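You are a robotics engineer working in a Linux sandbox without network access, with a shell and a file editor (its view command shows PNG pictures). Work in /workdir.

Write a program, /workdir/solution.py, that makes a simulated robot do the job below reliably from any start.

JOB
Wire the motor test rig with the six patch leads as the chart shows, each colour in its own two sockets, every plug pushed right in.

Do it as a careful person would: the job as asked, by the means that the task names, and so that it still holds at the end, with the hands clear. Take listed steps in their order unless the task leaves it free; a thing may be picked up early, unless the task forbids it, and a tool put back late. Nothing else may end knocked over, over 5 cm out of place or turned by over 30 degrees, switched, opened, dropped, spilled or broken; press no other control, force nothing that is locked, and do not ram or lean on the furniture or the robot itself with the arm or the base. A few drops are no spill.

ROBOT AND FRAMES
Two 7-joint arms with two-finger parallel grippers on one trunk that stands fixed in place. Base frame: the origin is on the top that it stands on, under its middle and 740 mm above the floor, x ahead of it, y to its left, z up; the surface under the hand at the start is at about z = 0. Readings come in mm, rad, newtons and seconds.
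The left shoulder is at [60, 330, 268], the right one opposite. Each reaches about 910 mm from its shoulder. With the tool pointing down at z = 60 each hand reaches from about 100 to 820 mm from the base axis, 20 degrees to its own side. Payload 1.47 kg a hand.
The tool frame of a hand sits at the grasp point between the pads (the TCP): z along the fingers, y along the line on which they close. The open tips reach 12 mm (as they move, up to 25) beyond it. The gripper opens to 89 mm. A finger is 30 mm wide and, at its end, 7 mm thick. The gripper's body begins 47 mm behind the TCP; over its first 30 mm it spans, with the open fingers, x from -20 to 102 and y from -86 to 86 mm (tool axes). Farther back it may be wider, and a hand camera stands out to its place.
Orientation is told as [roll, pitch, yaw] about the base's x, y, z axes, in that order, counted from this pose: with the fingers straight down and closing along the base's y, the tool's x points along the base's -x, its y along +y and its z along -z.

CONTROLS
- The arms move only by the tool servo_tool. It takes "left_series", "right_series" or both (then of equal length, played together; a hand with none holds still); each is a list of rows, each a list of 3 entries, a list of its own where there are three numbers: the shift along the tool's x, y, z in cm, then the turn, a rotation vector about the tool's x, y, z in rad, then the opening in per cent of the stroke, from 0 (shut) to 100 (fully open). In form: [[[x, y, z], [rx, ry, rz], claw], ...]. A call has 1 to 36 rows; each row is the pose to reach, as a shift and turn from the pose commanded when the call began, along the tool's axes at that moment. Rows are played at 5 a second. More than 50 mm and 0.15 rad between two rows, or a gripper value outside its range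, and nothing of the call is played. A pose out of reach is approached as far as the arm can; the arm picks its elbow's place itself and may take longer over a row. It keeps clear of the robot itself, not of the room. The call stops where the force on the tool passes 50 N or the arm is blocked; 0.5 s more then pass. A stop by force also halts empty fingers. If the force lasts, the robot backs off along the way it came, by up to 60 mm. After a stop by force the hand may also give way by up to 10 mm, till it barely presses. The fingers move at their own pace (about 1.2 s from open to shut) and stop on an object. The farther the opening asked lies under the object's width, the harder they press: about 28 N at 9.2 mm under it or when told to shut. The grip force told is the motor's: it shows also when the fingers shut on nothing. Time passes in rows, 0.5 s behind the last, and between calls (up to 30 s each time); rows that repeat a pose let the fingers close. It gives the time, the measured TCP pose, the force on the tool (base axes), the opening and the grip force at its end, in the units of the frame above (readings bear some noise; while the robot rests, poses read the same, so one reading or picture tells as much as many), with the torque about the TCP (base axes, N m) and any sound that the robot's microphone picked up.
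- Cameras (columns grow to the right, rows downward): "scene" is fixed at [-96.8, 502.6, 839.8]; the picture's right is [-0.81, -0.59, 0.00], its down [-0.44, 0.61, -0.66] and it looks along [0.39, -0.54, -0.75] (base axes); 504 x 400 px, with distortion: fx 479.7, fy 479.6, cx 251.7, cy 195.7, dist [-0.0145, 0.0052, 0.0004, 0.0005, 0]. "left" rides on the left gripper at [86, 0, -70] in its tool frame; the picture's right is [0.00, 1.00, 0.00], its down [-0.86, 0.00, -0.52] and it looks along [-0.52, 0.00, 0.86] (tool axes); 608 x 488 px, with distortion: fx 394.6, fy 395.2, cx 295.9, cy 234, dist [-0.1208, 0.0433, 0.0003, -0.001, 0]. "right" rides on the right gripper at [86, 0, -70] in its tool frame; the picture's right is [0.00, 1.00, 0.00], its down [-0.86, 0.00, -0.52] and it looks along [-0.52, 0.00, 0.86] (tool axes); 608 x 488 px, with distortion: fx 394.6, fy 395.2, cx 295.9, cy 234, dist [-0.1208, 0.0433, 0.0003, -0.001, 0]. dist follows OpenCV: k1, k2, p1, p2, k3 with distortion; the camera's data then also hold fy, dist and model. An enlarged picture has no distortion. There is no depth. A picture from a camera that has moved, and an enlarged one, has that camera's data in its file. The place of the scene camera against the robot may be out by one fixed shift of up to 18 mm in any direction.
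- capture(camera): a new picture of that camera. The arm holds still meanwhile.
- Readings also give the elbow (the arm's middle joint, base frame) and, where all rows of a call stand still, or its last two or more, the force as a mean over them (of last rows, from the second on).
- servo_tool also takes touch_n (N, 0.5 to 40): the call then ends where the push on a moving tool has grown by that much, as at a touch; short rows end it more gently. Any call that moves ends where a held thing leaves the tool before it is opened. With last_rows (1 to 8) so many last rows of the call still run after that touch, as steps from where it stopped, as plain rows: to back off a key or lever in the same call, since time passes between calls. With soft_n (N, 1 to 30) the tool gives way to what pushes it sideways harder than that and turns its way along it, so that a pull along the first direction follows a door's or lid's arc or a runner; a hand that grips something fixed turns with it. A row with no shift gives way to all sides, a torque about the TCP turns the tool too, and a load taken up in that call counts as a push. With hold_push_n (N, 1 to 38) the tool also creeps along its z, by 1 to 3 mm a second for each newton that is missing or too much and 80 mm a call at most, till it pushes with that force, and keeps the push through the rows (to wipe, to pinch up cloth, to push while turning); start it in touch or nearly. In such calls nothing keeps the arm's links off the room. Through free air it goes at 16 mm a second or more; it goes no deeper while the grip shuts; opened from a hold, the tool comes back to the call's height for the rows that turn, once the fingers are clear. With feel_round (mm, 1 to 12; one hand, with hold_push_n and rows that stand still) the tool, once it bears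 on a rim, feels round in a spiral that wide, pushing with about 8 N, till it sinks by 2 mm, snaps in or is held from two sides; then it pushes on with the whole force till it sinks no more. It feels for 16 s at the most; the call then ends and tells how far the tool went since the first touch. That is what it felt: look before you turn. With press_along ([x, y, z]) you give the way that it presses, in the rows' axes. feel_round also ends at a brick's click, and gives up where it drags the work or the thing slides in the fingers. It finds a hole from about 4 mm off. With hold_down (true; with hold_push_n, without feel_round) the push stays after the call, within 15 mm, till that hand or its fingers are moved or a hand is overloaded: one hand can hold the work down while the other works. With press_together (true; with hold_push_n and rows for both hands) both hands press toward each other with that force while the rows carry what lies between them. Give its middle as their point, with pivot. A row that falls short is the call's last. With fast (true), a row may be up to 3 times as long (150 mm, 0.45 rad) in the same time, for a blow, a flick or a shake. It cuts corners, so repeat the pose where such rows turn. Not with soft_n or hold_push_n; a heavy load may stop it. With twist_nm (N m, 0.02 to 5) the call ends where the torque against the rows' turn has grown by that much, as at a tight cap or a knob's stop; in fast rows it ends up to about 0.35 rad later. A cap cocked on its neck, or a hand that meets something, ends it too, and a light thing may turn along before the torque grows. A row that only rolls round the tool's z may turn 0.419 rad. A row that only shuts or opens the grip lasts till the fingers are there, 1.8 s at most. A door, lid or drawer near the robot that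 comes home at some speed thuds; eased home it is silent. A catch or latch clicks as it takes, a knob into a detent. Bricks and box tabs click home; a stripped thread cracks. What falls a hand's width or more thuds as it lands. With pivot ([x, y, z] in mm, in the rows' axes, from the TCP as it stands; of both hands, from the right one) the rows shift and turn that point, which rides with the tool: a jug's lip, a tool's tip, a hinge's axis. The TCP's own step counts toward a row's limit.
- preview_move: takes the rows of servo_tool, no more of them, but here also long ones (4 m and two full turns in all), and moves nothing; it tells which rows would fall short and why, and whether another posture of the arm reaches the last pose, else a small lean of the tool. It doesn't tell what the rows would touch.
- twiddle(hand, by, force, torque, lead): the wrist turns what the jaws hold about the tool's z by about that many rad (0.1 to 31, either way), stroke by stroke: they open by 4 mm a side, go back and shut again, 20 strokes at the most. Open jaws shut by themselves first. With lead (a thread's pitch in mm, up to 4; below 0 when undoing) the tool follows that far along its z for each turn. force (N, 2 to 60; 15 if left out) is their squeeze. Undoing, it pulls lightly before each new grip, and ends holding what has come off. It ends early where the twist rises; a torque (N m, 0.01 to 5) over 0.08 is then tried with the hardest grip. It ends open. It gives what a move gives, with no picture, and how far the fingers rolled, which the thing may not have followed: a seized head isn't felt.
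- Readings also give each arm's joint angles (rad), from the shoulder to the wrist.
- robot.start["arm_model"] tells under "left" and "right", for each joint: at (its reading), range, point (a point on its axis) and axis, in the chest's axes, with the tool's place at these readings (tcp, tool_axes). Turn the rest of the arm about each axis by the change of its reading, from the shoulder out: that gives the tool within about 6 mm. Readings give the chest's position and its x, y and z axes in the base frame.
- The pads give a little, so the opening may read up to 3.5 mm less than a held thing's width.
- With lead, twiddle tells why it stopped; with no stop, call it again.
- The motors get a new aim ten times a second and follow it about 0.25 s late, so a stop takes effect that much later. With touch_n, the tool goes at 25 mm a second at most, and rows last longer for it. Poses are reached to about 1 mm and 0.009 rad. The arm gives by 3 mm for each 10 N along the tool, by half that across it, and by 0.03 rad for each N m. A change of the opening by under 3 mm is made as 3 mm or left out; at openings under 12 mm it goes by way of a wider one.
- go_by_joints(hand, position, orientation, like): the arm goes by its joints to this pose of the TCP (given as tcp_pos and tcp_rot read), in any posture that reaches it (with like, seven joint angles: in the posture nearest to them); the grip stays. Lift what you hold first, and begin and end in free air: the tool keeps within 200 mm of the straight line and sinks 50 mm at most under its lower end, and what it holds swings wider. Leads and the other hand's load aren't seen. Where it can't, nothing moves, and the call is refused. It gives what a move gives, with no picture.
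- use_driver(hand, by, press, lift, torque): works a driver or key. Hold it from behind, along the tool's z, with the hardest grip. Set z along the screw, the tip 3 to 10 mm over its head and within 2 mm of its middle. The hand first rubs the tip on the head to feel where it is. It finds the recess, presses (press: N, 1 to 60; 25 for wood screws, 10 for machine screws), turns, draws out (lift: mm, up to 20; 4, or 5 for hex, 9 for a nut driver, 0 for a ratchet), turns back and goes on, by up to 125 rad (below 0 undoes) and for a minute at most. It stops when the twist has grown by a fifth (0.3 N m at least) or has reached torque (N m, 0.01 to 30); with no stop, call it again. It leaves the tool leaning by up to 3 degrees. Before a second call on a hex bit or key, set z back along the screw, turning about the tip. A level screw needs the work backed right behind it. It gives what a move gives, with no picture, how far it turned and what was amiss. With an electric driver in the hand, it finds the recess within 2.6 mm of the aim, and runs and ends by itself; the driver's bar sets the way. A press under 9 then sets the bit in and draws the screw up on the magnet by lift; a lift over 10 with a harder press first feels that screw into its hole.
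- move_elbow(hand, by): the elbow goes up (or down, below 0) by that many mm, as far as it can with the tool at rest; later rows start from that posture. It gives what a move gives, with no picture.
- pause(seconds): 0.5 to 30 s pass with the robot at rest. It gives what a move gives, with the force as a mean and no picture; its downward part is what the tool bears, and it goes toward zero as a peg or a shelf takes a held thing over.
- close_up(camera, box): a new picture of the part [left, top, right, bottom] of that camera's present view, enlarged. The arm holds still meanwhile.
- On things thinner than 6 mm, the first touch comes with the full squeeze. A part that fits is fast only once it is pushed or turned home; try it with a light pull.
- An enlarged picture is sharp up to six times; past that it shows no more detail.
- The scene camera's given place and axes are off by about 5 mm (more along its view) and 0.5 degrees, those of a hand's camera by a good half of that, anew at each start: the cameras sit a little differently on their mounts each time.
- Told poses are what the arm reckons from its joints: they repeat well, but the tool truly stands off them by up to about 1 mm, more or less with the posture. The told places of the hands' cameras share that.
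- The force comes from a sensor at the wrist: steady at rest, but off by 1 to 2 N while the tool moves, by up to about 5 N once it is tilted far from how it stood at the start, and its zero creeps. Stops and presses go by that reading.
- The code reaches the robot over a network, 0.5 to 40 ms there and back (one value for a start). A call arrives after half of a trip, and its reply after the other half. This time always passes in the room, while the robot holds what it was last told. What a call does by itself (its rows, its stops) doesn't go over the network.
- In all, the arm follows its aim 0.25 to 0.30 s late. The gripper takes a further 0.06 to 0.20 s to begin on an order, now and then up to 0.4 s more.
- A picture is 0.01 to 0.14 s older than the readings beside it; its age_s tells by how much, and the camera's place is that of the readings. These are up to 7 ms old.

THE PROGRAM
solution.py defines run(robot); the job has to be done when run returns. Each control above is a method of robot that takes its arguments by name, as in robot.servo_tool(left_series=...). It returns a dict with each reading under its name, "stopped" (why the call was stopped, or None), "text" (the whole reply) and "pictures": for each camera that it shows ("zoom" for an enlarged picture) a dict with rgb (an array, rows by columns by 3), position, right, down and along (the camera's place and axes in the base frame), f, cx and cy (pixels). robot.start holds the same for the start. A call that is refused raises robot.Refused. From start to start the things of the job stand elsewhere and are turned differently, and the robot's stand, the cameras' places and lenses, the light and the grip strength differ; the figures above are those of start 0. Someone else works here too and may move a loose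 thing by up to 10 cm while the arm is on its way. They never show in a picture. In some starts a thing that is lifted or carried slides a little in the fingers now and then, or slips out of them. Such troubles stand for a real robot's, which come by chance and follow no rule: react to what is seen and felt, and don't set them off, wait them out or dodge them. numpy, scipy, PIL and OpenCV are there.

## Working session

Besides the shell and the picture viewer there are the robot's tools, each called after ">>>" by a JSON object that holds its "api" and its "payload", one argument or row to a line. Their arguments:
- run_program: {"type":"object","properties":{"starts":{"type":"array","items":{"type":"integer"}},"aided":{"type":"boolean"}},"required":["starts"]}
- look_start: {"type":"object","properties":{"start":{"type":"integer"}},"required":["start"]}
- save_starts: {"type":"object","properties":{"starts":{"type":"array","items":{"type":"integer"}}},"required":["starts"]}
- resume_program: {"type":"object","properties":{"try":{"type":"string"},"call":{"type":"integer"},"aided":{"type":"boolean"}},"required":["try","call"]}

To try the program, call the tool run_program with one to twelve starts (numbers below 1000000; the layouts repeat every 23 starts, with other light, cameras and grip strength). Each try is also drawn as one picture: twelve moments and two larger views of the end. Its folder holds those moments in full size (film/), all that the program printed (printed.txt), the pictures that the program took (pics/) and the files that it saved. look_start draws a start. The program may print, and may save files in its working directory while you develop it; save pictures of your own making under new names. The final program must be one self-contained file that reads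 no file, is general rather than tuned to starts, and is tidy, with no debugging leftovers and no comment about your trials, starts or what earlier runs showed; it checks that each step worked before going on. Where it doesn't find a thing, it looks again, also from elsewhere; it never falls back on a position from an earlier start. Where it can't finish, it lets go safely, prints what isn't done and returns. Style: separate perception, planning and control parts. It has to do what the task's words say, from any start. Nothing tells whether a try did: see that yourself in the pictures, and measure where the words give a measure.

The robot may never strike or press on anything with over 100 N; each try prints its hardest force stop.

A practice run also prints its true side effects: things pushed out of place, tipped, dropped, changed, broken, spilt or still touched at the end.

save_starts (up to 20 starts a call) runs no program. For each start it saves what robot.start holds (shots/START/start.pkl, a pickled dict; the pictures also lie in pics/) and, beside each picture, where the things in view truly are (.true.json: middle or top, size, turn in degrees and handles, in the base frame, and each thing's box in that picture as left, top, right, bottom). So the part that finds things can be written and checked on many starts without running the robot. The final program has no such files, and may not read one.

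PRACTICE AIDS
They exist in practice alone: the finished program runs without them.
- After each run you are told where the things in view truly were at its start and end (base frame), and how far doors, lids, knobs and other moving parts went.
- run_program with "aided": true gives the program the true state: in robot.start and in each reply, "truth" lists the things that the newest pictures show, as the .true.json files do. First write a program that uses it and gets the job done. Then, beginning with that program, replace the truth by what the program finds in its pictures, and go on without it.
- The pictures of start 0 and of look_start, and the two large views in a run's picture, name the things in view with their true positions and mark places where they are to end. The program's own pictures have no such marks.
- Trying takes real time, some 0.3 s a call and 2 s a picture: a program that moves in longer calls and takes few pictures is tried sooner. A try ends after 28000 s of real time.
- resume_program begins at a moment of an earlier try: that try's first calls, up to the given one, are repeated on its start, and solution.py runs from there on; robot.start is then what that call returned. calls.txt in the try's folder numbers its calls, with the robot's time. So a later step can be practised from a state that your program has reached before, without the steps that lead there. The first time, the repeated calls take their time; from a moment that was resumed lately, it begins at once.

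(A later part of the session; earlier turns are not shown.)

```bash
cd /workdir; cat src/d_plug.py src/e_leads.py
```

```text
# ======================================================================
# Perception: the pose of a plug, from its outline
# ======================================================================
# A plug's frame sits where the boot meets the axis: x along the boot, z along the pin.

BODY_RADIUS, BODY_TOP, BODY_FOOT = 6.0, -15.0, 9.0
BODY_MIDDLE = (BODY_TOP + BODY_FOOT) / 2
PIN_RADIUS, PIN_TIP = 1.85, 25.0
BOOT_END = 16.0
CABLE_RADIUS = 1.6
BODY, BOOT, PIN, DOT = range(4)


class Plug:
    def __init__(self, origin, frame, score=0.0):
        self.origin, self.frame, self.score = np.asarray(origin, float), frame, score
        self.boot, self.pin = frame[:, 0], frame[:, 2]
        self.tip = self.origin + PIN_TIP * self.pin
        self.boot_end = self.origin + BOOT_END * self.boot
        self.top = self.origin + BODY_TOP * self.pin
        self.middle = self.origin + BODY_MIDDLE * self.pin
        self.tilt = float(np.arccos(np.clip(-self.pin[2], -1, 1)))

    def moved(self, shift):
        return Plug(self.origin + shift, self.frame, self.score)


def _passes_cylinder(points, rays, axis, radius, low, high):
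    """Whether the lines through the points cut a finite cylinder round a frame axis."""
    across = [i for i in range(3) if i != axis]
    p, d = points[..., across], rays[..., across]
    dd = (d * d).sum(-1) + 1e-9
    middle = -(p * d).sum(-1) / dd
    room = middle ** 2 - ((p * p).sum(-1) - radius ** 2) / dd
    centre = points[..., axis] + middle * rays[..., axis]
    reach = np.sqrt(np.maximum(room, 0)) * np.abs(rays[..., axis])
    return (room > 0) & (centre + reach > low) & (centre - reach < high)


def plug_outline(eyes, step):
    """Outline points, their outward normals, lengths and parts, for camera places in the plug's frame."""
    eyes = eyes[:, None, :]
    pieces = []

    def sides(part, axis, low, high, radii):
        along = np.linspace(low, high, max(2, int((high - low) / step) + 1))
        direction = np.eye(3)[axis]
        spine = along[:, None] * direction
        normal = np.cross(direction, unit(spine - eyes))
        length = np.linalg.norm(normal, axis=-1) * (high - low) / len(along)
        radius = np.linspace(*radii, len(along))[:, None]
        for sign in (1, -1):
            pieces.append((spine + sign * radius * unit(normal), sign * unit(normal), length, part))

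    def rim(part, z, outward, radius, bevel, whole):
        angles = np.linspace(0, 2 * np.pi, max(8, int(2 * np.pi * radius / step)), endpoint=False)
        radial = np.stack([np.cos(angles), np.sin(angles), 0 * angles], -1)
        spine = (radius - bevel) * radial + (z - outward * bevel) * UP
        sight = unit(spine - eyes)
        normal = np.cross(np.cross(UP, radial), sight)
        length = np.linalg.norm(normal, axis=-1) * 2 * np.pi * radius / len(angles)
        normal = unit(normal) * np.sign((normal * (radial + 1e-3 * outward * UP)).sum(-1))[..., None]
        facing = sight[..., 2] * outward < -0.25
        shown = facing if whole else normal[..., 2] * outward > 0
        pieces.append((spine + 0.85 * bevel * normal, normal, length * shown, part))

    sides(BODY, 2, BODY_TOP + 1.5, BODY_FOOT - 1.5, (BODY_RADIUS, BODY_RADIUS))
    rim(BODY, BODY_TOP, -1, BODY_RADIUS, 1.0, False)
    rim(BODY, BODY_FOOT, 1, BODY_RADIUS, 1.0, False)
    sides(BOOT, 0, 7.0, BOOT_END - 0.5, (3.1, 2.35))
    sides(PIN, 2, BODY_FOOT + 1.0, PIN_TIP - 2.5, (PIN_RADIUS, PIN_RADIUS))
    rim(PIN, PIN_TIP, 1, 1.6, 1.0, False)
    rim(DOT, BODY_TOP, -1, 2.0, 0.0, True)

    points, normals, lengths = (np.concatenate([p[i] for p in pieces], 1) for i in range(3))
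    parts = np.concatenate([np.full(p[0].shape[1], p[3]) for p in pieces])
    rays = unit(points - eyes)
    on_body = _passes_cylinder(points, rays, 2, BODY_RADIUS, BODY_TOP, BODY_FOOT)
    on_boot = _passes_cylinder(points, rays, 0, 3.2, 4.0, BOOT_END)
    hidden = np.select([parts == BODY, parts == BOOT, parts == PIN],
                       [on_boot, on_body, on_body & (rays[..., 2] > 0)], False)
    return points, normals, lengths * ~hidden, parts


def edge_channels(rgb):
    """Log brightness and two log colour ratios: steps in them don't depend on the light."""
    log = np.log(rgb.astype(np.float32) + 12.0)
    r, g, b = log[..., 0], log[..., 1], log[..., 2]
    return np.dstack([(r + g + b) / 3, 2.0 * (r - g), 1.5 * ((r + g) / 2 - b)])


class PlugFitter:
    """Lays the plug's outline over one or more views; `possible` tells for each where the plug's colour may be."""

    DIRECTIONS = 8
    INSIDE = np.vstack([grid([-2.5, 2.5], [-2.5, 2.5], [-11, -3, 5]), grid([9, 12, 15], [0], [0])])

    def __init__(self, views, possible, near):
        self.views, self.possible = views, possible
        self.scales = [v.px_per_mm(near) for v in views]
        self.channels = [cv2.GaussianBlur(edge_channels(v.rgb), (0, 0), max(0.7, 0.08 * s))
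                         for v, s in zip(views, self.scales)]
        self._edge_maps = {}

    def edge_map(self, i, slack):
        """Edge strength for each direction, spread over `slack` mm, and the map's scale."""
        if (i, slack) not in self._edge_maps:
            shrink = min(1.0, 4.0 / self.scales[i])
            small = cv2.resize(self.channels[i], None, fx=shrink, fy=shrink, interpolation=cv2.INTER_AREA)
            du, dv = cv2.Scharr(small, -1, 1, 0) / 16, cv2.Scharr(small, -1, 0, 1) / 16
            uu, vv, uv = (du * du).sum(-1), (dv * dv).sum(-1), (du * dv).sum(-1)
            angle = 0.5 * np.arctan2(2 * uv, uu - vv)
            strength = np.sqrt(uu + vv)
            strength = strength ** 2 / (strength ** 2 + 0.12 ** 2)
            radius = slack * self.scales[i] * shrink
            disc = cv2.getStructuringElement(cv2.MORPH_ELLIPSE, (2 * int(radius * 0.7) + 1,) * 2)
            maps = [cv2.GaussianBlur(cv2.dilate((strength * np.cos(angle - a) ** 12).astype(np.float32), disc),
                                     (0, 0), 0.5 * radius)
                    for a in np.arange(self.DIRECTIONS) * np.pi / self.DIRECTIONS]
            self._edge_maps[i, slack] = np.array(maps), shrink
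        return self._edge_maps[i, slack]

    def outline(self, view, origins, frames, step):
        eyes = np.einsum("nji,nj->ni", frames, view.position - origins)
        points, normals, lengths, parts = plug_outline(eyes, step)
        points = points @ frames.transpose(0, 2, 1) + origins[:, None]
        uv = view.project(points)
        outward = view.project(points + 0.1 * normals @ frames.transpose(0, 2, 1)) - uv
        return points, uv, unit(outward), lengths, parts

    def colour_share(self, origins, frames):
        """How much of the body and boot has the plug's colour, for many poses."""
        points = self.INSIDE @ frames.transpose(0, 2, 1) + origins[:, None]
        return np.mean([sample(image, view.project(points)).mean(1) for view, image in zip(self.views, self.possible)], 0)

    def rough_scores(self, origins, frames, slack):
        """Mean edge strength along the outline for many poses."""
        total = np.zeros(len(origins))
        for i, view in enumerate(self.views):
            maps, shrink = self.edge_map(i, slack)
            for a in range(0, len(origins), 2000):
                _, uv, normal, lengths, _ = self.outline(view, origins[a:a + 2000], frames[a:a + 2000], 3.5)
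                k = np.round(np.arctan2(normal[..., 1], normal[..., 0]) * self.DIRECTIONS / np.pi).astype(int)
                u = np.clip((uv[..., 0] + 0.5) * shrink, 0, maps.shape[2] - 1).astype(int)
                v = np.clip((uv[..., 1] + 0.5) * shrink, 0, maps.shape[1] - 1).astype(int)
                found = maps[k % self.DIRECTIONS, v, u] * view.contains(uv)
                total[a:a + 2000] += (found * lengths).sum(1) / (lengths.sum(1) + 20)
        return total / len(self.views)

    def nearest_edges(self, i, uv, normal, reach):
        """For each outline point, the offset in mm of the best edge across it, and its strength."""
        offsets = np.linspace(-reach, reach, 25)
        scale = self.scales[i]
        places = uv[:, None] + offsets[:, None] * scale * normal[:, None]
        half = max(1.0, 0.15 * scale) * normal[:, None]
        step = np.linalg.norm(sample(self.channels[i], places + half) - sample(self.channels[i], places - half), axis=-1)
        merit = np.sqrt(step) * (1 - 0.35 * (offsets / reach) ** 2)
        merit[:, 1:-1] *= (step[:, 1:-1] >= step[:, :-2]) & (step[:, 1:-1] >= step[:, 2:])
        best = merit[:, 1:-1].argmax(1) + 1
        rows = np.arange(len(uv))
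        strength = step[rows, best] * (merit[rows, best] > 0)
        return offsets[best], strength ** 2 / (strength ** 2 + 0.07 ** 2)

    def refine(self, origin, frame, reaches=(2.5, 2.5, 2.0, 2.0, 1.6, 1.6, 1.2, 0.9, 0.7, 0.5, 0.5), prior=None):
        """Gauss-Newton steps toward the edges. `prior` maps a pose to extra residuals."""
        for reach in reaches:
            rows, gaps = [], []
            for i, view in enumerate(self.views):
                points, uv, normal, lengths, parts = (a[0] if a.ndim > 1 else a for a in
                                                      self.outline(view, origin[None], frame[None], 1.0))
                offset, strength = self.nearest_edges(i, uv, normal, reach)
                weight = lengths * strength * view.contains(uv, 2) / (1 + (offset / (0.45 * reach)) ** 2)
                shift = np.stack([((view.project(points + 0.1 * e) - uv) * normal).sum(-1) for e in np.eye(3)], -1)
                shift /= 0.1 * self.scales[i]
                root = np.sqrt(weight)
                rows.append(np.hstack([shift, np.cross(points - origin, shift) / 15]) * root[:, None])
                gaps.append(offset * root)
            if prior is not None:
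                now = prior(origin, frame)
                moved = [prior(origin + e[:3], turn(e[3:] / 15) @ frame) for e in 0.1 * np.eye(6)]
                rows.append((np.array(moved) - now).T / 0.1)
                gaps.append(-now)
            jacobian, gap = np.vstack(rows), np.concatenate(gaps)
            change = np.linalg.solve(jacobian.T @ jacobian + 0.03 * np.eye(6), jacobian.T @ gap)
            origin, frame = origin + change[:3], turn(change[3:] / 15) @ frame
        return Plug(origin, frame, self.score(origin, frame))

    def score(self, origin, frame):
        """Share of the outline that lies on an edge, less where the colour is amiss."""
        shares = []
        for i, view in enumerate(self.views):
            _, uv, normal, lengths, _ = self.outline(view, origin[None], frame[None], 1.0)
            tolerance = max(0.3, 1.0 / self.scales[i])
            offset, strength = self.nearest_edges(i, uv[0], normal[0], 3 * tolerance)
            good = strength * np.exp(-0.5 * (offset / tolerance) ** 2) * view.contains(uv[0], 2)
            shares.append((good * lengths[0]).sum() / (lengths[0].sum() + 10))
        return float(np.mean(shares) * (0.4 + 0.6 * self.colour_share(origin[None], frame[None])[0]))

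    def best_of(self, origins, frames, slack, tries, prior=None):
        """Refines the best few, mutually different, of many poses and returns the winner."""
        shares = self.colour_share(origins, frames)
        kept = np.argsort(-shares)[:3000]
        origins, frames = origins[kept], frames[kept]
        scores = self.rough_scores(origins, frames, slack) * (0.4 + 0.6 * shares[kept])
        marks = np.hstack([origins + PIN_TIP * frames[:, :, 2], origins + BOOT_END * frames[:, :, 0]])
        plugs = []
        for _ in range(tries):
            k = scores.argmax()
            plugs.append(self.refine(origins[k], frames[k], prior=prior))
            scores[np.linalg.norm(marks - marks[k], axis=1) < 7.0] = -1
        best = max(plugs, key=lambda p: p.score)
        return max(best, self.refine(best.origin, best.frame, prior=prior), key=lambda p: p.score)


# ======================================================================
# Perception: finding the leads
# ======================================================================

COLOURS = ("red", "black", "white", "yellow", "blue", "green")
LAMP_COLOUR = np.array([1.07, 1.0, 0.9], np.float32)


def disc(radius):
    return cv2.getStructuringElement(cv2.MORPH_ELLIPSE, (2 * max(1, int(round(radius))) + 1,) * 2)


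def log_colours(rgb):
    return np.log(np.asarray(rgb, np.float32) / LAMP_COLOUR + 8.0)


def hue_likeness(log):
    """How much each pixel looks like each of the four coloured leads."""
    redness, blueness = log[..., 0] - log[..., 1], log[..., 2] - log[..., 1]
    return {"red": sigmoid((redness - 0.62) / 0.07),
            "yellow": (sigmoid((-blueness - 0.74) / 0.06) * sigmoid((0.3 - np.abs(redness - 0.18)) / 0.04)
                       * sigmoid((log[..., 0] - 4.2) / 0.1)),
            "blue": sigmoid((blueness - 0.46) / 0.035),
            "green": sigmoid((-redness - blueness - 0.5) / 0.08) * sigmoid((-redness - 0.2) / 0.05)}


def lead_maps(view, px_per_mm):
    """For each colour, where a lead of it stands out from its ground, and where one could be at all."""
    log = log_colours(cv2.GaussianBlur(view.rgb, (0, 0), 0.8))
    salient = hue_likeness(log)
    plain = 1 - np.max(list(salient.values()), 0)
    shrink = min(1.0, 1.5 / px_per_mm)

    def ground(image, operation):
        small = cv2.resize(image, None, fx=shrink, fy=shrink, interpolation=cv2.INTER_AREA)
        return cv2.resize(cv2.morphologyEx(small, operation, disc(11 * px_per_mm * shrink)), image.shape[::-1])

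    least, most = log.min(-1), log.max(-1)
    bright = np.percentile(most, 90)
    possible = {**salient, "black": plain * sigmoid((bright - 0.65 - most) / 0.1),
                "white": plain * sigmoid((least - bright + 0.95) / 0.1) * sigmoid((0.42 - (most - least)) / 0.04)}
    salient["black"] = possible["black"] * sigmoid((ground(most, cv2.MORPH_CLOSE) - most - 0.45) / 0.08)
    salient["white"] = possible["white"] * sigmoid((least - ground(least, cv2.MORPH_OPEN) - 0.17) / 0.04)
    return salient, possible


def cast(view, uv, rig, lift=0.0):
    """Where pixels' rays meet the table or what stands on it, all raised by `lift`; and whether that is an upright face."""
    rays = view.rays(uv)
    eye, local = rig.to_local(view.position), rays @ rig.axes
    local = np.where(np.abs(local) < 1e-6, 1e-6, local)
    depth = np.where(local[..., 2] < 0, (lift - eye[2]) / local[..., 2], 1e4)
    upright = np.zeros(depth.shape, bool)
    for x0, x1, y0, y1, top in SURFACES:
        a, b = (np.array([x0, y0, -1.0]) - eye) / local, (np.array([x1, y1, top + lift]) - eye) / local
        entries = np.minimum(a, b)
        entry = entries.max(-1)
        hit = (entry < np.maximum(a, b).min(-1)) & (entry > 0) & (entry < depth)
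        depth, upright = np.where(hit, entry, depth), np.where(hit, entries[..., 2] < entry, upright)
    return view.position + depth[..., None] * rays, upright


def blobs(view, salient, px_per_mm, most):
    """Pixel places of the strongest spots of about a plug's size."""
    shrink = 1.0 / px_per_mm
    small = cv2.resize(salient, None, fx=shrink, fy=shrink, interpolation=cv2.INTER_AREA)
    inside, around = (cv2.filter2D(small, -1, ring_kernel(*radii, 1.0)) for radii in ((-1, 5.5), (19, 25)))
    thick = cv2.GaussianBlur(np.clip(inside - 0.55, 0, None), (0, 0), 3.5) * np.clip(1 - 2.0 * around, 0, 1)
    rows, columns = np.nonzero((thick == cv2.dilate(thick, disc(7))) & (thick > 0.035))
    order = np.argsort(-thick[rows, columns])[:most]
    return (np.c_[columns, rows][order] + 0.5) / shrink - 0.5


def plug_frames():
    """Frames spread over all the ways that a plug can lie."""
    frames = []
    for tilt in np.radians([0, 22, 45, 62, 77, 90, 108, 130, 155, 180]):
        for azimuth in np.linspace(0, 2 * np.pi, max(1, int(round(22 * np.sin(tilt)))), endpoint=False):
            pin, side = np.sin(tilt) * level(azimuth) - np.cos(tilt) * UP, level(azimuth + np.pi / 2)
            boots = turn(np.arange(14)[:, None] * np.pi / 7 * pin) @ side
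            frames += [np.c_[boot, np.cross(pin, boot), pin] for boot in boots]
    return np.array(frames)


PLUG_FRAMES = plug_frames()


def fit_plug(views, possible, middles, tries):
    """The best fitting plug whose body's middle is near one of the places given."""
    fitter = PlugFitter(views, possible, middles[0])
    frames = np.tile(PLUG_FRAMES, (len(middles), 1, 1))
    origins = np.repeat(middles, len(PLUG_FRAMES), 0) - BODY_MIDDLE * frames[:, :, 2]
    return fitter.best_of(origins, frames, 1.8, tries)


def find_plugs(view, room, colours):
    """The plugs that one view shows, roughly placed."""
    rig = room.rig
    scale = view.px_per_mm(cast(view, view.size / 2, rig)[0])
    salient, possible = lead_maps(view, scale)
    coarse = grid(np.arange(0, view.size[1], 4), np.arange(0, view.size[0], 4))[:, ::-1] + 1.5
    upright = cast(view, coarse, rig)[1].reshape(-(-view.size[1] // 4), -1).astype(np.float32)
    salient["black"] = salient["black"] * (1 - cv2.resize(upright, tuple(view.size)))
    plugs = []
    for colour in colours:
        for uv in blobs(view, salient[colour], scale, 8):
            middle = cast(view, uv, rig, BODY_RADIUS)[0]
            if view.contains(uv, 8 * scale) and room.is_open_ground(view.position, middle):
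                near = middle + lifted(grid([0, -3, 3], [0, -3, 3]), 0)
                plug = fit_plug([view], [possible[colour]], near, 6)
                plug = plug.moved(view.position + (plug.origin - view.position)
                                  * (middle - view.position)[2] / (plug.middle - view.position)[2] - plug.origin)
                plugs.append((colour, plug))
    return plugs


def triangulate(views, salient, near):
    """The middle of the spot of a lead's colour near a place, as two or more views show it."""
    offsets = grid(np.arange(-14, 15, 2), np.arange(-14, 15, 2), np.arange(-24, 37, 2))
    points = near + offsets[near[2] + offsets[:, 2] > 3]
    merit = np.exp(-0.5 * (((points - near) / [25, 25, 45]) ** 2).sum(1))
    for view, image in zip(views, salient):
        scale = view.px_per_mm(near)
        shrink = min(1.0, 2.0 / scale)
        small = cv2.resize(image, None, fx=shrink, fy=shrink, interpolation=cv2.INTER_AREA)
        merit *= sample(cv2.GaussianBlur(small, (0, 0), 5.5 * scale * shrink), view.project(points) * shrink) + 0.05
    return points[merit.argmax()]
```

```bash
cd /workdir; cat src/g_arm.py src/h_moves.py src/k_control.py src/l_cell.py
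```

```text
# ======================================================================
# Planning: the arms' kinematics and the room round them
# ======================================================================

CAMERA_PLACE = np.array([86.0, 0.0, -70.0])
CAMERA_AXES = np.column_stack([[0, 1, 0], unit([-0.856, 0, -0.517]), unit([-0.517, 0, 0.856])])
FINGER_HALF_WIDTH, FINGER_THICKNESS = 15.0, 7.0


def finger_reach(opening):
    """How far the finger ends stand beyond the TCP."""
    return float(np.interp(opening, [0, 12, 25, 53, 89], [24.2, 24.8, 24.6, 21.7, 11.8]))


def hand_boxes(opening):
    """The gripper as boxes in the tool's axes: x from, x to, y from, y to, z from, z to."""
    gap, end = opening / 2, finger_reach(opening)
    finger = [(-15, 15, gap, gap + FINGER_THICKNESS, end - 39, end),
              (-8, 8, gap, gap + 13.5, end - 39, end - 9),
              (-14, 14, gap + 3, gap + 19, -47, end - 39),
              (-7, 7, gap + 15, gap + 32, -47, end - 48),
              (-7, 7, gap + 30, 0.68 * gap + 56, -62, -36)]
    mirrored = [(x0, x1, -y1, -y0, z0, z1) for x0, x1, y0, y1, z0, z1 in finger]
    body = [(-22, 31, -54, 54, -77, -47), (-36, 37, -54, 54, -160, -77), (-56, -30, -30, 30, -121, -83),
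            (74, 97, -13, 13, -88, -65), (85, 109, -13, 13, -100, -78)]
    return np.array(finger + mirrored + body, float)


def hand_points(opening, spacing=12.0):
    """Points along the edges and end faces of the gripper's boxes."""
    points = []
    for box in hand_boxes(opening):
        size = spacing * (1.0 if box[5] > -45 else 2.0)
        ticks = [np.linspace(box[2 * i], box[2 * i + 1], int(np.ceil((box[2 * i + 1] - box[2 * i]) / size)) + 1)
                 for i in range(3)]
        inside = grid(*ticks)
        faces = (inside == box[0::2]) | (inside == box[1::2])
        points.append(inside[(faces.sum(1) >= 2) | (inside[:, 2] == box[5])])
    return np.vstack(points)


class Kinematics:
    """One arm's joints, for many postures at once."""

    def __init__(self, start, hand):
        model, chest = start["arm_model"][hand], np.array(start["chest position"], float)
        axes = np.array(start["chest axes"], float)
        self.rest, self.limits = np.array(model["at"]), np.array(model["range"])
        self.points, self.axes = np.array(model["point"]) @ axes + chest, unit(np.array(model["axis"]) @ axes)
        self.tcp, self.tool = np.array(model["tcp"]) @ axes + chest, (np.array(model["tool_axes"]) @ axes).T
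        self.crosses = [np.cross(np.eye(3), axis) for axis in self.axes]
        self.shoulder, self.sense = self.points[0], np.sign(self.axes[0, 2])

    def forward(self, joints):
        """TCPs, tool frames, and a point on and the direction of each joint's axis."""
        frame, shift = np.tile(np.eye(3), (len(joints), 1, 1)), np.zeros((len(joints), 3))
        points, axes = np.empty((2, len(joints), 7, 3))
        change = (joints - self.rest)[..., None, None]
        for i, cross in enumerate(self.crosses):
            points[:, i], axes[:, i] = frame @ self.points[i] + shift, frame @ self.axes[i]
            frame = frame @ (np.eye(3) + np.sin(change[:, i]) * cross + (1 - np.cos(change[:, i])) * (cross @ cross))
            shift = points[:, i] - frame @ self.points[i]
        return frame @ self.tcp + shift, frame @ self.tool, points, axes

    def approach(self, joints, poses, rounds):
        """Least joint motion toward the poses, as the servo makes it; and the error before the last round."""
        frames = frames_of(poses)
        for _ in range(rounds):
            tcp, tool, points, axes = self.forward(joints)
            error = np.hstack([(poses[..., :3] - tcp) / 300,
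                               Rotation.from_matrix(frames @ tool.swapaxes(1, 2)).as_rotvec()])
            rates = np.concatenate([np.cross(axes, tcp[:, None] - points) / 300, axes], -1)
            change = (rates @ np.linalg.solve(rates.swapaxes(1, 2) @ rates + 1e-3 * np.eye(6), error[..., None]))[..., 0]
            joints = joints + change * np.minimum(1, 0.6 / (np.abs(change).max(1, keepdims=True) + 1e-9))
        return joints, np.linalg.norm(error, axis=1)

    def postures(self, poses, present):
        """Various postures that reach the poses, and the number of the pose that each belongs to."""
        seeds = np.array([(-swivel, 0.1, swivel, 1.9, wrist, 1.1, 0.0)
                          for swivel in (-1.4, -0.7, 0.0, 0.7, 1.4) for wrist in (-1.5, 0.0, 1.5)])
        bearing = heading(poses[:, :3] - 250 * frames_of(poses)[:, :, 2] - self.shoulder)
        joints = seeds + (self.sense * bearing)[:, None, None] * np.eye(7)[0]
        joints = np.concatenate([joints, np.tile(present, (len(poses), 1, 1))], 1)
        numbers = np.repeat(np.arange(len(poses)), joints.shape[1])
        joints, wanted = joints.reshape(-1, 7), poses[numbers]
        spin = Rotation.from_matrix(self.forward(joints)[1].swapaxes(1, 2) @ frames_of(wanted)).as_quat()
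        joints[:, 6] += self.sense * 2 * np.arctan2(spin[:, 2], spin[:, 3])
        joints, error = self.approach(joints, wanted, 12)
        joints[:, 0::2] = wrap(joints[:, 0::2])
        good = (error < 0.003) & (self.joint_margin(joints) > 0)
        joints, numbers = joints[good], numbers[good]
        _, first = np.unique(np.c_[numbers, np.round(joints / 0.35)], axis=0, return_index=True)
        return joints[first], numbers[first]

    def joint_margin(self, joints):
        """Distance from the joints' limits, a stretched elbow and an upper arm laid far back, as mm."""
        free = np.minimum(joints - self.limits[:, 0], self.limits[:, 1] - joints).min(-1)
        return 250 * (np.minimum.reduce([free, joints[..., 3] - 0.45, joints[..., 1] + 1.35]) - 0.04)

    LINK_RADII = np.array([66, 66, 62, 56, 60, 62, 58, 56, 56, 50, 48, 50, 58, 50, 46, 62, 54, 30, 24, 34, 34], float)
    HAND_SPHERES = np.array([(0, 0, -110), (0, 0, -55), (90, 0, -82), (0, 0, 2), (0, 50, -18), (0, -50, -18)], float)
    UPPER_ARM, FOREARM, WRIST_AND_HAND, HAND = slice(0, 5), slice(8, 10), slice(11, 21), slice(15, 21)

    def spheres(self, joints):
        """Centres of the spheres that stand for the links, their side housings and the hand."""
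        tcp, tool, points, axes = self.forward(joints)
        shoulder, upper, elbow, wrist, flange = (points[:, i] for i in (0, 2, 3, 4, 6))
        rise, forearm = upper - shoulder, axes[:, 4] * ((elbow - wrist) * axes[:, 4]).sum(-1, keepdims=True)
        links = [shoulder, shoulder + 65 * axes[:, 1], shoulder + 0.3 * rise + 55 * axes[:, 1],
                 shoulder + 0.45 * rise, shoulder + 0.8 * rise, elbow + 18 * axes[:, 3], elbow - 55 * axes[:, 3],
                 wrist + 0.8 * forearm - 55 * axes[:, 3], wrist + 0.78 * forearm, wrist + 0.55 * forearm,
                 wrist + 0.3 * forearm - 20 * axes[:, 5], wrist - 55 * axes[:, 5], wrist,
                 flange - 105 * tool[:, :, 2], flange - 35 * tool[:, :, 2]]
        return np.concatenate([np.stack(links, 1), self.HAND_SPHERES @ tool.swapaxes(1, 2) + tcp[:, None]], 1)


def segment_distance(points, a, b):
    along = np.clip((points - a) @ (b - a) / ((b - a) @ (b - a) + 1e-9), 0, 1)
    return np.linalg.norm(points - a - along[..., None] * (b - a), axis=-1)


class Room:
    """Clearances from the furniture and from the robot itself; `joints` holds both arms' present postures."""

    POST = [((0, 0, 0), (0, 0, 70), 52), ((55, 0, 90), (-90, 0, 90), 40),
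            ((-24, 0, 100), (-165, 0, 720), 24), ((-165, 0, 720), (-60, 0, 980), 60)]
    LEAD_HEIGHT = 25.0

    def __init__(self, rig, kinematics, joints):
        self.rig, self.kinematics, self.joints = rig, kinematics, joints
        self.chart = Chart(rig.to_base([165.0, 0.0, 0.0]), rig.place[2], half_width=290.0)
        self.columns = {hand: [(lifted(k.shoulder, 0), k.shoulder, 50), (lifted(k.shoulder, -50),) * 2 + (82,)]
                        for hand, k in kinematics.items()}

    def furniture_distance(self, points):
        """Distance from the table, the blocks on it, the chart and the walls; below zero inside them."""
        local = self.rig.to_local(points)
        x, y, z = local[..., 0], local[..., 1], local[..., 2]
        distance = np.minimum.reduce([z, y - SIDE_WALL_Y, BACK_WALL_X - x, self.chart.distance(points)])
        for x0, x1, y0, y1, top in BLOCKS:
            block = corner_distance(np.maximum(x0 - x, x - x1), np.maximum(y0 - y, y - y1), z - top)
            distance = np.minimum(distance, block)
        return distance

    def stand_distance(self, points, hands=HANDS):
        """Distance from the robot's post and the arms' columns."""
        capsules = self.POST + [capsule for hand in hands for capsule in self.columns[hand]]
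        return np.min([segment_distance(points, np.array(a, float), np.array(b, float)) - r for a, b, r in capsules], 0)

    def is_open_ground(self, eye, point):
        """Whether a point is one where a lead can lie, with neither the chart nor the robot's stand before it."""
        local = self.rig.to_local(point)
        sight = np.linspace(point, eye, 80)
        return bool(not within(TRAY, local) and not within(NEIGHBOURS[0], local) and not within(MOTOR, local, -6)
                    and SIDE_WALL_Y < local[1] and local[0] < BACK_WALL_X and self.stand_distance(sight).min() > 0
                    and not self.chart.hides(eye, point))

    def arm_margin(self, hand, joints, with_hand=False):
        """Least clearance of each posture; the hand counts against what stands on the table only if asked."""
        arm, other = self.kinematics[hand], other_hand(hand)
        centres, radii = arm.spheres(joints), arm.LINK_RADII
        fixed = np.minimum(self.furniture_distance(centres), self.stand_distance(centres, [other]))
        fixed[:, 8:] = np.minimum(fixed[:, 8:], self.stand_distance(centres[:, 8:], [hand]))
        fixed[:, arm.HAND] += -self.LEAD_HEIGHT if with_hand else np.inf

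        def apart(part, others, other_radii):
            squares = ((centres[:, part] ** 2).sum(-1)[:, :, None] + (others ** 2).sum(-1)[:, None]
                       - 2 * centres[:, part] @ others.swapaxes(1, 2))
            return (np.sqrt(np.maximum(squares, 0)) - radii[part, None] - other_radii).min((1, 2))

        return np.minimum.reduce([
            (fixed - radii).min(1), arm.joint_margin(joints),
            apart(arm.WRIST_AND_HAND, centres[:, arm.UPPER_ARM], radii[arm.UPPER_ARM]),
            apart(arm.HAND, centres[:, arm.FOREARM], radii[arm.FOREARM]),
            apart(slice(None), self.kinematics[other].spheres(self.joints[other][None]), radii) - 15])

    def robot_hides(self, hand, joints, eyes, points):
        """For each posture of an arm and its camera's place: which of the points lie behind a part of the robot."""
        arm, other = self.kinematics[hand], other_hand(hand)
        still = list(zip(self.kinematics[other].spheres(self.joints[other][None])[0], arm.LINK_RADII))
        for a, b, radius in self.POST + [column[0] for column in self.columns.values()]:
            count = int(np.linalg.norm(np.subtract(b, a)) / radius) + 2
            still += [(centre, radius) for centre in np.linspace(a, b, count)]
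        centres = np.concatenate([arm.spheres(joints)[:, :12], np.tile([c for c, _ in still], (len(joints), 1, 1))], 1)
        radii = np.r_[arm.LINK_RADII[:12], [r for _, r in still]]
        sights, offsets = points - eyes[:, None], centres - eyes[:, None]
        along = np.clip(unit(sights) @ offsets.swapaxes(1, 2), 0, np.linalg.norm(sights, axis=-1, keepdims=True))
        beside = (offsets ** 2).sum(-1)[:, None] - 2 * along * (unit(sights) @ offsets.swapaxes(1, 2)) + along ** 2
        return (beside < radii ** 2).any(-1)


# ======================================================================
# Planning: moves through free air, and where to look from
# ======================================================================

SIGHT = unit(CAMERA_AXES @ [0.0, -0.22, 1.0])
JOINT_WEIGHTS = np.array([1.0, 1.0, 1.0, 1.0, 0.8, 0.8, 0.6])
SAFE_MARGIN = 20.0


def travel_cost(start, goals):
    change = np.abs(goals - start) * JOINT_WEIGHTS
    return change.max(-1) + 0.15 * change.sum(-1)


def tightness(margin):
    """A cost that grows as a clearance shrinks."""
    return np.where(margin > 0, (np.maximum(45 - margin, 0) / 22) ** 2, np.inf)


def free_path(room, hand, goal, rng):
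    """Postures that lead to the goal by straight joint moves, or None."""
    start = room.joints[hand]
    need = min(SAFE_MARGIN, *(room.arm_margin(hand, np.array([start, goal]), True) - 3))

    def clear(a, b):
        a, b = (x.copy() for x in np.broadcast_arrays(np.atleast_2d(a), np.atleast_2d(b)))
        good = np.ones(len(a), bool)
        for shares in (np.arange(1, 4) / 4, np.arange(1, 16, 2) / 16, np.r_[2:32:8, 6:32:8, 1:32:2] / 32):
            if good.any():
                between = a[good, None] + shares[:, None] * (b - a)[good, None]
                good[good] = room.arm_margin(hand, between.reshape(-1, 7), True).reshape(-1, len(shares)).min(1) > need
        return good

    if clear(start, goal)[0]:
        return [goal]
    spread = rng.uniform(0.1, 0.9, (500, 1))
    vias = start + rng.uniform(0, 1, (500, 1)) * (goal - start) + spread * rng.normal(size=(500, 7))
    vias = vias[room.arm_margin(hand, vias, True) > SAFE_MARGIN + 10]
    vias = vias[np.argsort(travel_cost(start, vias) + travel_cost(vias, goal))[:160]]
    from_start, to_goal = clear(start, vias), clear(vias, goal)
    if (from_start & to_goal).any():
        return [vias[from_start & to_goal][0], goal]
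    for first in vias[from_start][:25]:
        seconds = vias[to_goal][:25]
        linked = clear(first, seconds) if len(seconds) else np.zeros(0, bool)
        if linked.any():
            return [first, seconds[linked][0], goal]
    return None


def in_picture(poses, points):
    """For each pose, which points the hand camera shows clear of the open fingers."""
    local = (points - carried(poses, CAMERA_PLACE[None])) @ (frames_of(poses) @ CAMERA_AXES)
    x, y = (local[..., i] / np.maximum(local[..., 2], 1.0) for i in range(2))
    return (np.abs(x) < 0.74) & (y > -0.58) & (y < 0.11)


def look_choices(room, hand, points, distance, toward=-UP, unlike=()):
    """Postures for a look at some points along about `toward`, with their costs; `unlike` lists earlier views."""
    points = np.atleast_2d(points)
    angles = grid([-0.4, 0.0, 0.4], np.arange(-0.7, 1.5, 0.35), np.arange(12) * np.pi / 6)
    poses = pose_with(CAMERA_PLACE + distance * SIGHT, points.mean(0), angles)
    sights = frames_of(poses) @ SIGHT
    costs = 5.0 * np.arccos(np.clip(sights @ toward, -1, 1)) ** 2 + 12.0 * (1 - in_picture(poses, points).mean(1))
    for earlier in unlike:
        before = unit(points.mean(0) - earlier.position)
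        costs += 14.0 * np.maximum(0.5 - np.arccos(np.clip(sights @ before, -1, 1)), 0)
    best = np.argsort(costs)[:60]
    joints, numbers = room.kinematics[hand].postures(poses[best], room.joints[hand])
    numbers = best[numbers]
    if len(joints) == 0:
        return joints, np.zeros(0)
    hidden = room.robot_hides(hand, joints, carried(poses[numbers], CAMERA_PLACE[None])[:, 0], points)
    return joints, (costs[numbers] + 12.0 * hidden.mean(1) + 0.6 * travel_cost(room.joints[hand], joints)
                    + tightness(room.arm_margin(hand, joints, True)))


def parking_choices(room, hand):
    """Upright postures that leave the bench to the other arm, with their costs."""
    arm = room.kinematics[hand]
    bearings = np.sign(arm.shoulder[1]) * arm.sense * np.array([0.0, 0.3, 0.6, 0.9])
    joints = np.array([[bearing, -0.45, 0.0, 1.5, 0.0, 1.9, 0.0] for bearing in bearings])
    joints[:, 6] = np.clip(room.joints[hand][6], -2.0, 2.0)
    return joints, 0.5 * (0.9 - np.abs(bearings)) + tightness(room.arm_margin(hand, joints, True))


# ======================================================================
# Control: the robot's tools, with the latest readings
# ======================================================================

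STROKE = 89.0


class Setback(Exception):
    """A step didn't work; the job decides what to try next."""


class Arms:
    def __init__(self, robot):
        self.robot = robot
        self.kinematics = {hand: Kinematics(robot.start, hand) for hand in HANDS}
        self.calibrations = {hand: Calibration(self.kinematics[hand]) for hand in HANDS}
        self.told_poses, self.poses, self.joints, self.openings, self.forces = {}, {}, {}, {}, {}
        self._read(robot.start)
        self.claws = {hand: float(np.clip(100 * self.openings[hand] / STROKE, 0, 100)) for hand in HANDS}

    def _read(self, reply):
        for hand in HANDS:
            if hand + "_tcp_pos" in reply:
                self.told_poses[hand] = np.r_[reply[hand + "_tcp_pos"], reply[hand + "_tcp_rot"]]
                self.joints[hand] = np.array(reply[hand + "_joint angles"], float)
                self.poses[hand] = self.calibrations[hand].pose(self.told_poses[hand], self.joints[hand])
                self.openings[hand] = reply[hand + "_opening"]
                self.forces[hand] = np.array(reply[hand + "_ft_force"], float)
        return reply

    def follow(self, hand, route, opening=None, **options):
        """Plays a route of closely spaced poses, and returns the last call's reply."""
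        if opening is not None:
            self.claws[hand] = float(np.clip(100 * opening / STROKE, 0, 100))
        for first in range(0, len(route), 36):
            now, part = self.poses[hand], np.asarray(route[first:first + 36])
            frame = frames_of(now)
            shifts, turns = (part[:, :3] - now[:3]) @ frame / 10, turn_between(frame, frames_of(part))
            rows = [[shift.tolist(), spin.tolist(), self.claws[hand]] for shift, spin in zip(shifts, turns)]
            try:
                reply = self._read(self.robot.servo_tool(**{hand + "_series": rows}, **options))
            except self.robot.Refused as refusal:
                raise Setback(f"the {hand} arm refused a move: {refusal}") from refusal
            if reply["stopped"]:
                break
        return reply

    def move(self, hand, goal, step=35.0, **options):
        """A straight move, in rows of `step` mm at most."""
        return self.follow(hand, straight_route(self.poses[hand], goal, step), **options)

    def reach(self, hand, route, tolerance=4.0, **options):
        """Plays a route through free air, and checks that the hand got to its end."""
        reply = self.follow(hand, route, **options)
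        miss = np.linalg.norm(self.poses[hand][:3] - route[-1][:3])
        slant = np.linalg.norm(turn_between(frames_of(self.poses[hand]), frames_of(route[-1])))
        if miss > tolerance or slant > 0.05:
            raise Setback(f"the {hand} hand fell {miss:.0f} mm and {slant:.2f} rad short: {reply['stopped']}")

    def set_opening(self, hand, opening):
        return self.follow(hand, [self.poses[hand]], opening)

    def swing(self, hand, joints):
        """A straight move of the joints; a long or refused one is cut short. Returns its aim, or None."""
        start = self.joints[hand]
        longest = min(1.0, 1.7 / (np.abs(joints - start).max() + 1e-9))
        for share in (longest, longest / 2, longest / 4):
            aim = start + share * (joints - start)
            tcp, tool, _, _ = self.kinematics[hand].forward(aim[None])
            pose = pose_of(tcp[0], tool[0])
            try:
                reply = self._read(self.robot.go_by_joints(hand=hand, position=pose[:3].tolist(),
                                                           orientation=pose[3:].tolist(), like=aim.tolist()))
            except self.robot.Refused:
                continue
            if reply["stopped"]:
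                raise Setback(f"the {hand} arm was stopped: {reply['stopped']}")
            return aim
        return None

    def picture(self, camera, box=None):
        if box is None:
            return self.robot.capture(camera=camera)["pictures"][camera]
        return self.robot.close_up(camera=camera, box=[int(round(edge)) for edge in box])["pictures"]["zoom"]

    def view(self, hand):
        return self.calibrations[hand].view(self.picture(hand), self.joints[hand])

    def camera(self, hand):
        """The hand's camera as it stands now, without a new picture."""
        pose = self.told_poses[hand]
        right, down, along = (frames_of(pose) @ CAMERA_AXES).T
        place = dict(position=carried(pose, CAMERA_PLACE[None])[0], right=right, down=down, along=along)
        return self.calibrations[hand].view({**self.robot.start["pictures"][hand], **place}, self.joints[hand])

    def enlarged(self, hand, points, border):
        """An enlarged view of the points, with a border in mm round them."""
        points, camera = np.atleast_2d(points), self.camera(hand)
        uv = camera.project(points)
        pad = border * camera.px_per_mm(points.mean(0))
        low, high = uv.min(0) - pad, uv.max(0) + pad
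        half = np.clip(((high - low) / camera.size).max(), 1 / 6, 1.0) * camera.size / 2
        centre = np.clip((low + high) / 2, half, camera.size - half)
        return self.calibrations[hand].view(self.picture(hand, np.r_[centre - half, centre + half]), self.joints[hand])


# ======================================================================
# Control: getting about the workstation and looking at things
# ======================================================================

class Cell:
    """The two arms in their room."""

    def __init__(self, robot):
        self.arms = Arms(robot)
        self.rng = np.random.default_rng(0)
        self.parked = set()
        rig, lead = locate_rig([View(picture) for picture in robot.start["pictures"].values()])
        if lead < 1.2:
            rig, lead = locate_rig([View(self.arms.picture(camera)) for camera in ("scene",) + HANDS])
        if lead < 1.1:
            raise Setback("the rig is not to be seen")
        self.room = Room(rig, self.arms.kinematics, self.arms.joints)

    @property
    def rig(self):
        return self.room.rig

    def go(self, hand, goal):
        """Brings an arm through free air to a posture, or to one near it of the same pose. Tells whether it could."""
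        path = []
        for _ in range(12):
            if np.abs(self.arms.joints[hand] - goal).max() < 0.01:
                return True
            path = path or free_path(self.room, hand, goal, self.rng)
            if not path:
                return False
            self.parked.discard(hand)
            aim = self.arms.swing(hand, path[0])
            if aim is None:
                return False
            off = np.abs(self.arms.joints[hand] - aim).max()
            if np.allclose(aim, goal):
                return off < 0.3
            path = [] if off > 0.06 else path[int(np.allclose(aim, path[0])):]
        return False

    def go_to_best(self, hand, joints, costs):
        for k in np.argsort(costs)[:4]:
            if np.isfinite(costs[k]) and self.go(hand, joints[k]):
                return
        raise Setback(f"the {hand} arm has no way to get there")

    def park(self, hand):
        if hand not in self.parked:
            self.go_to_best(hand, *parking_choices(self.room, hand))
            self.parked.add(hand)

    def aim_camera(self, hand, points, distance, **wishes):
        self.park(other_hand(hand))
        self.go_to_best(hand, *look_choices(self.room, hand, points, distance, **wishes))

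    def sight_sockets_from_round_about(self, hand):
        """Looks at the sockets in widely different postures: (hand, joints, picture, sightings) for each look."""
        self.park(other_hand(hand))
        sockets = self.rig.to_base(SOCKET_POINTS)
        sockets = sockets[np.argsort(np.abs(sockets[:, 1] - self.arms.kinematics[hand].shoulder[1]))]
        groups, looks = (sockets[:6], sockets[3:9], sockets[6:]), []
        for number in range(15):
            toward = unit(0.45 * level(2.4 * number) - UP)
            joints, costs = look_choices(self.room, hand, groups[number % 3], 260.0, toward)
            for _, earlier, _, _ in looks:
                costs += 5.0 * np.exp(-((joints - earlier) ** 2).sum(1) / 3.0)
            if len(looks) == 7 or costs.min(initial=np.inf) > 9.0:
                continue
            try:
                self.go_to_best(hand, joints, costs)
            except Setback:
                continue
            picture = self.arms.picture(hand)
            seen = sight_sockets(View(picture), self.rig)
            if len(seen) >= 5:
                looks.append((hand, self.arms.joints[hand], picture, seen))
        if len(looks) < 3:
            raise Setback(f"the {hand} camera doesn't find the sockets")
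        return looks

    def calibrate(self):
        """Measures the rig's place and what the arms and their cameras are off by."""
        looks = [look for hand in HANDS for look in self.sight_sockets_from_round_about(hand)]
        rig, self.arms.calibrations, misfit = calibrate(looks, self.rig, self.arms.kinematics)
        print("calib", rig.place, round(misfit, 2), [len(s[3]) for s in looks])
        if misfit > 2.0:
            raise Setback("the sockets seen don't fit the rig")
        self.room = Room(rig, self.arms.kinematics, self.arms.joints)
```

```bash
cd /workdir; cat dev/dbg.py dev/rec.py dev/mk.sh dev/e19.py dev/e18.py dev/t.py dev/old_fit_held.py; ls runs
```

```text
import pickle,glob,time,sys,os
sys.path.insert(0,'/workdir/dev')
from mont import mont
for _f in sorted(glob.glob('/workdir/src/*.py')): exec(compile(open(_f).read(),_f,'exec'))
np.set_printoptions(precision=2,suppress=True,linewidth=200)
def draw_plug(view,plug,im=None,col=(0,255,0)):
    im=view.rgb[...,::-1].copy() if im is None else im
    _,uv,n,l,parts=PlugFitter.outline(None,view,plug.origin[None],plug.frame[None],1.0)
    for p,w in zip(uv[0],l[0]):
        if w>0: cv2.circle(im,(int(round(p[0])),int(round(p[1]))),1,col,-1)
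    return im
def load_run(d):
    """The recorder's log with the pixels put back (lazily)."""
    log=pickle.load(open(d+'/log.pkl','rb')); files=sorted(f for f in glob.glob(d+'/pics/*.png') if not f.split('/')[-1].startswith('000_'))
    k=0
    for name,kw,o in log:
        if isinstance(o,str): continue
        for c,p in o['pictures'].items():
            if name=='start': p['file']=f'{d}/pics/000_{c}.png'
            elif k<len(files): p['file']=files[k]; k+=1
    return log
def pic(entry):
    p=dict(list(entry[2]['pictures'].values())[0]); p['rgb']=cv2.imread(p['file'])[...,::-1].copy(); return p
def run_views(d):
    """Calibrated views of a recorded run: rig, {log index: View}, log."""
    log=load_run(d); K={h:Kinematics(log[0][2],h) for h in HANDS}; q={}; at={}
    for i,e in enumerate(log):
        if isinstance(e[2],str): continue
        for h in HANDS:
            if h+'_joint angles' in e[2]: q[h]=np.array(e[2][h+'_joint angles'])
        if e[0] in('capture','close_up') and e[1]['camera'] in HANDS: at[i]=(e[1]['camera'],q[e[1]['camera']])
    if not os.path.exists(d+'/cal2.pkl'):
        place=pickle.load(open(d+'/cal.pkl','rb'))[0]; rig=Rig(*place); looks=[]
        for i,(h,j) in at.items():
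            if log[i][0]=='capture':
                p=pic(log[i]); seen=sight_sockets(View(p),rig)
                if len(seen)>=5: looks.append((h,j,p,seen))
        rig,cal,mis=calibrate(looks,rig,K); pickle.dump((rig.place,{h:c.errors for h,c in cal.items()}),open(d+'/cal2.pkl','wb')); print(d,rig.place,round(mis,2),len(looks))
    place,err=pickle.load(open(d+'/cal2.pkl','rb')); cal={h:Calibration(K[h],err[h]) for h in HANDS}
    def view(i): v=cal[at[i][0]].view(pic(log[i]),at[i][1]); v.hand,v.joints=at[i]; return v
    return Rig(*place),view,log

import pickle, time
np.set_printoptions(precision=3, suppress=True, linewidth=200)
class Recorder:
    """Logs every call without the pixels."""
    def __init__(s, robot):
        s.robot, s.start, s.Refused, s.log = robot, robot.start, robot.Refused, []
        s.note('start', {}, robot.start)
    def note(s, name, kw, o):
        e = {k: v for k, v in o.items() if k not in ('pictures',)}
        e['pictures'] = {c: {k: v for k, v in p.items() if k != 'rgb'} for c, p in o.get('pictures', {}).items()}
        s.log.append((name, kw, e)); s.last = o
    def save(s): pickle.dump(s.log, open('log.pkl', 'wb'))
    def __getattr__(s, name):
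        def call(**kw):
            try: o = getattr(s.robot, name)(**kw)
            except s.Refused as r:
                print('REFUSED', name, r); s.log.append((name, kw, str(r))); raise
            s.note(name, kw, o)
            if name == 'go_by_joints':
                d = np.abs(np.array(o[kw['hand'] + '_joint angles']) - kw['like']).max()
                if d > 0.2: print('swing off by', round(d, 2), np.array(kw['like']), np.array(o[kw['hand'] + '_joint angles']))
            return o
        return call
#!/bin/bash
cd /workdir; cat src/*.py dev/rec.py "$@" > solution.py; python3 -m py_compile solution.py && echo built
def run(robot):
    r=Recorder(robot); c=Cell(r); h='right'; c.park('left'); so=c.rig.to_base(SOCKET_POINTS); rng=np.random.default_rng(1)
    for k in range(16):
        g=so[[slice(3,9),slice(6,12),slice(0,6)][k%3]]
        j,cost=look_choices(c.room,h,g,rng.uniform(220,300),toward=unit(-UP+0.5*rng.normal(size=3)*[1,1,0]))
        try: c.go_to_best(h,j,cost+rng.uniform(0,4,len(cost)))
        except Setback: continue
        c.view(h); c.arms._read(r.pause(seconds=1.0)); c.view(h)
    r.save()
def run(robot):
    r=Recorder(robot); t0=time.process_time(); marks=[]
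    def mark(*a): marks.append((len(r.log)-1,)+a)
    try:
        c=Cell(r); c.calibrate()
        for h,s in (('right',-1),('left',1)):
            zone=c.rig.to_base(grid(np.linspace(-230,230,5),s*np.array([205,305,405]),[15])); plugs={}
            def take():
                for t in r.last.get('truth',[]):
                    if 'plug' in t['name'] and (t['centre'][1]-c.rig.place[1])*s>0: plugs[tuple(t['centre'])]=t
            c.aim_camera(h,zone,380); c.view(h); mark('zone',h); take()
            for x in (-160,0,160): c.enlarged(h,c.rig.to_base(grid([x-110,x+110],s*np.array([205,405]),[15])),5); mark('tile',h); take()
            for p,t in sorted(plugs.items()):
                poses=[]
                for k in range(2):
                    try: c.aim_camera(h,np.array(p,float),210,unlike=poses)
                    except Setback as e: print('no look',p,e); break
                    poses.append(c.arms.poses[h]); c.enlarged(h,np.array(p,float),45); mark('plug',h,t)
            if h=='left' or True:
                ch=c.room.chart; pts=ch.foot+30*level(ch.yaw)+grid([-200,0,200],[0,150,280])@np.array([ch.left,ch.upward])
                c.aim_camera(h,pts,480,toward=-ch.facing); c.view(h); mark('chart',h)
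    except Setback as e: print('SETBACK',e)
    pickle.dump((c.rig.place,c.mounts,marks),open('cal.pkl','wb'))
    r.save()
exec(open('/workdir/dev/dbg.py').read())
ims=[]
for n in range(12):
    d=f'runs/023_start{n}'; rig,view,log=run_views(d); marks=pickle.load(open(d+'/cal.pkl','rb'))[2]
    m=[m for m in marks if m[1]=='chart'][0]; v=view(m[0]); t=[t for e in log for t in e[2].get('truth',[]) if 'chart' in t['name']]
    if not t: continue
    t=t[0]; print(n,t['centre'],t['size'],t['yaw'],rig.place)
    yaw=np.radians(t['yaw']+90); ch=Chart(lifted(np.array(t['centre'])-96.5*level(yaw),0),yaw)
    a,b=np.meshgrid(np.arange(240,-240,-.8),np.arange(320,-20,-.8)); im=sample(v.rgb,v.project(ch.foot+a[...,None]*ch.left+b[...,None]*ch.upward))[...,::-1].copy()
    for k in range(-200,201,50): cv2.line(im,(int((240-k)/.8),0),(int((240-k)/.8),10),(0,0,255),1)
    for k in range(0,301,50): cv2.line(im,(0,int((320-k)/.8)),(10,int((320-k)/.8)),(0,0,255),1)
    ims.append(im)
mont(ims[:4],'view/a.png',2,1.0)
def fit_held_plug(views, tcp, tool):
    """The plug that hangs by its cable at the camera's side of the fingers."""
    fitter = PlugFitter(views, tcp + tool @ [34, 0, 25])
    grid = np.array(list(itertools.product(np.radians(np.arange(-180, 180, 8)), np.radians(np.arange(-20, 30, 8)),
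                                           np.radians(np.arange(-16, 17, 8)), np.arange(14.0, 27.0, 1.5))))
    frames = tool @ Rotation.from_euler("xyz", np.c_[grid[:, 0], -grid[:, 1], grid[:, 2]]).as_matrix() @ turn(np.pi * UP)
    ends = tcp + np.c_[grid[:, 3], np.zeros(len(grid)), np.full(len(grid), 21.0)] @ tool.T

    def at_fingertips(origin, frame):
        end = (origin + BOOT_END * frame[:, 0] - tcp) @ tool
        return np.array([0.05 * end[1], 0.08 * (end[2] - 21.0)])

    return fitter.best_of(ends - BOOT_END * frames[:, :, 0], frames, 1.0, 12, at_fingertips)

003_start0
004_start0
005_start0
006_start0
007_start0
008_start0
009_start0
010_start0
011_start0
012_start0
013_start0
014_start0
015_start0
016_start0
017_start0
018_start0
019_start0
020_start0
021_start14
022_start0
022_start14
023_start0
023_start1
023_start10
023_start11
023_start2
023_start3
023_start4
023_start5
023_start6
023_start7
023_start8
023_start9
024_start9
```

```bash
cd /workdir; python3 dev/t.py
```

```text
7 [605.0, -15.0, 133.0] [420.0, 193.0, 265.0] -90.0 [329.69 -15.42  -0.  ]
10 [551.0, -126.0, 133.0] [420.0, 193.0, 265.0] -91.0 [ 279.85 -114.83    0.  ]
```

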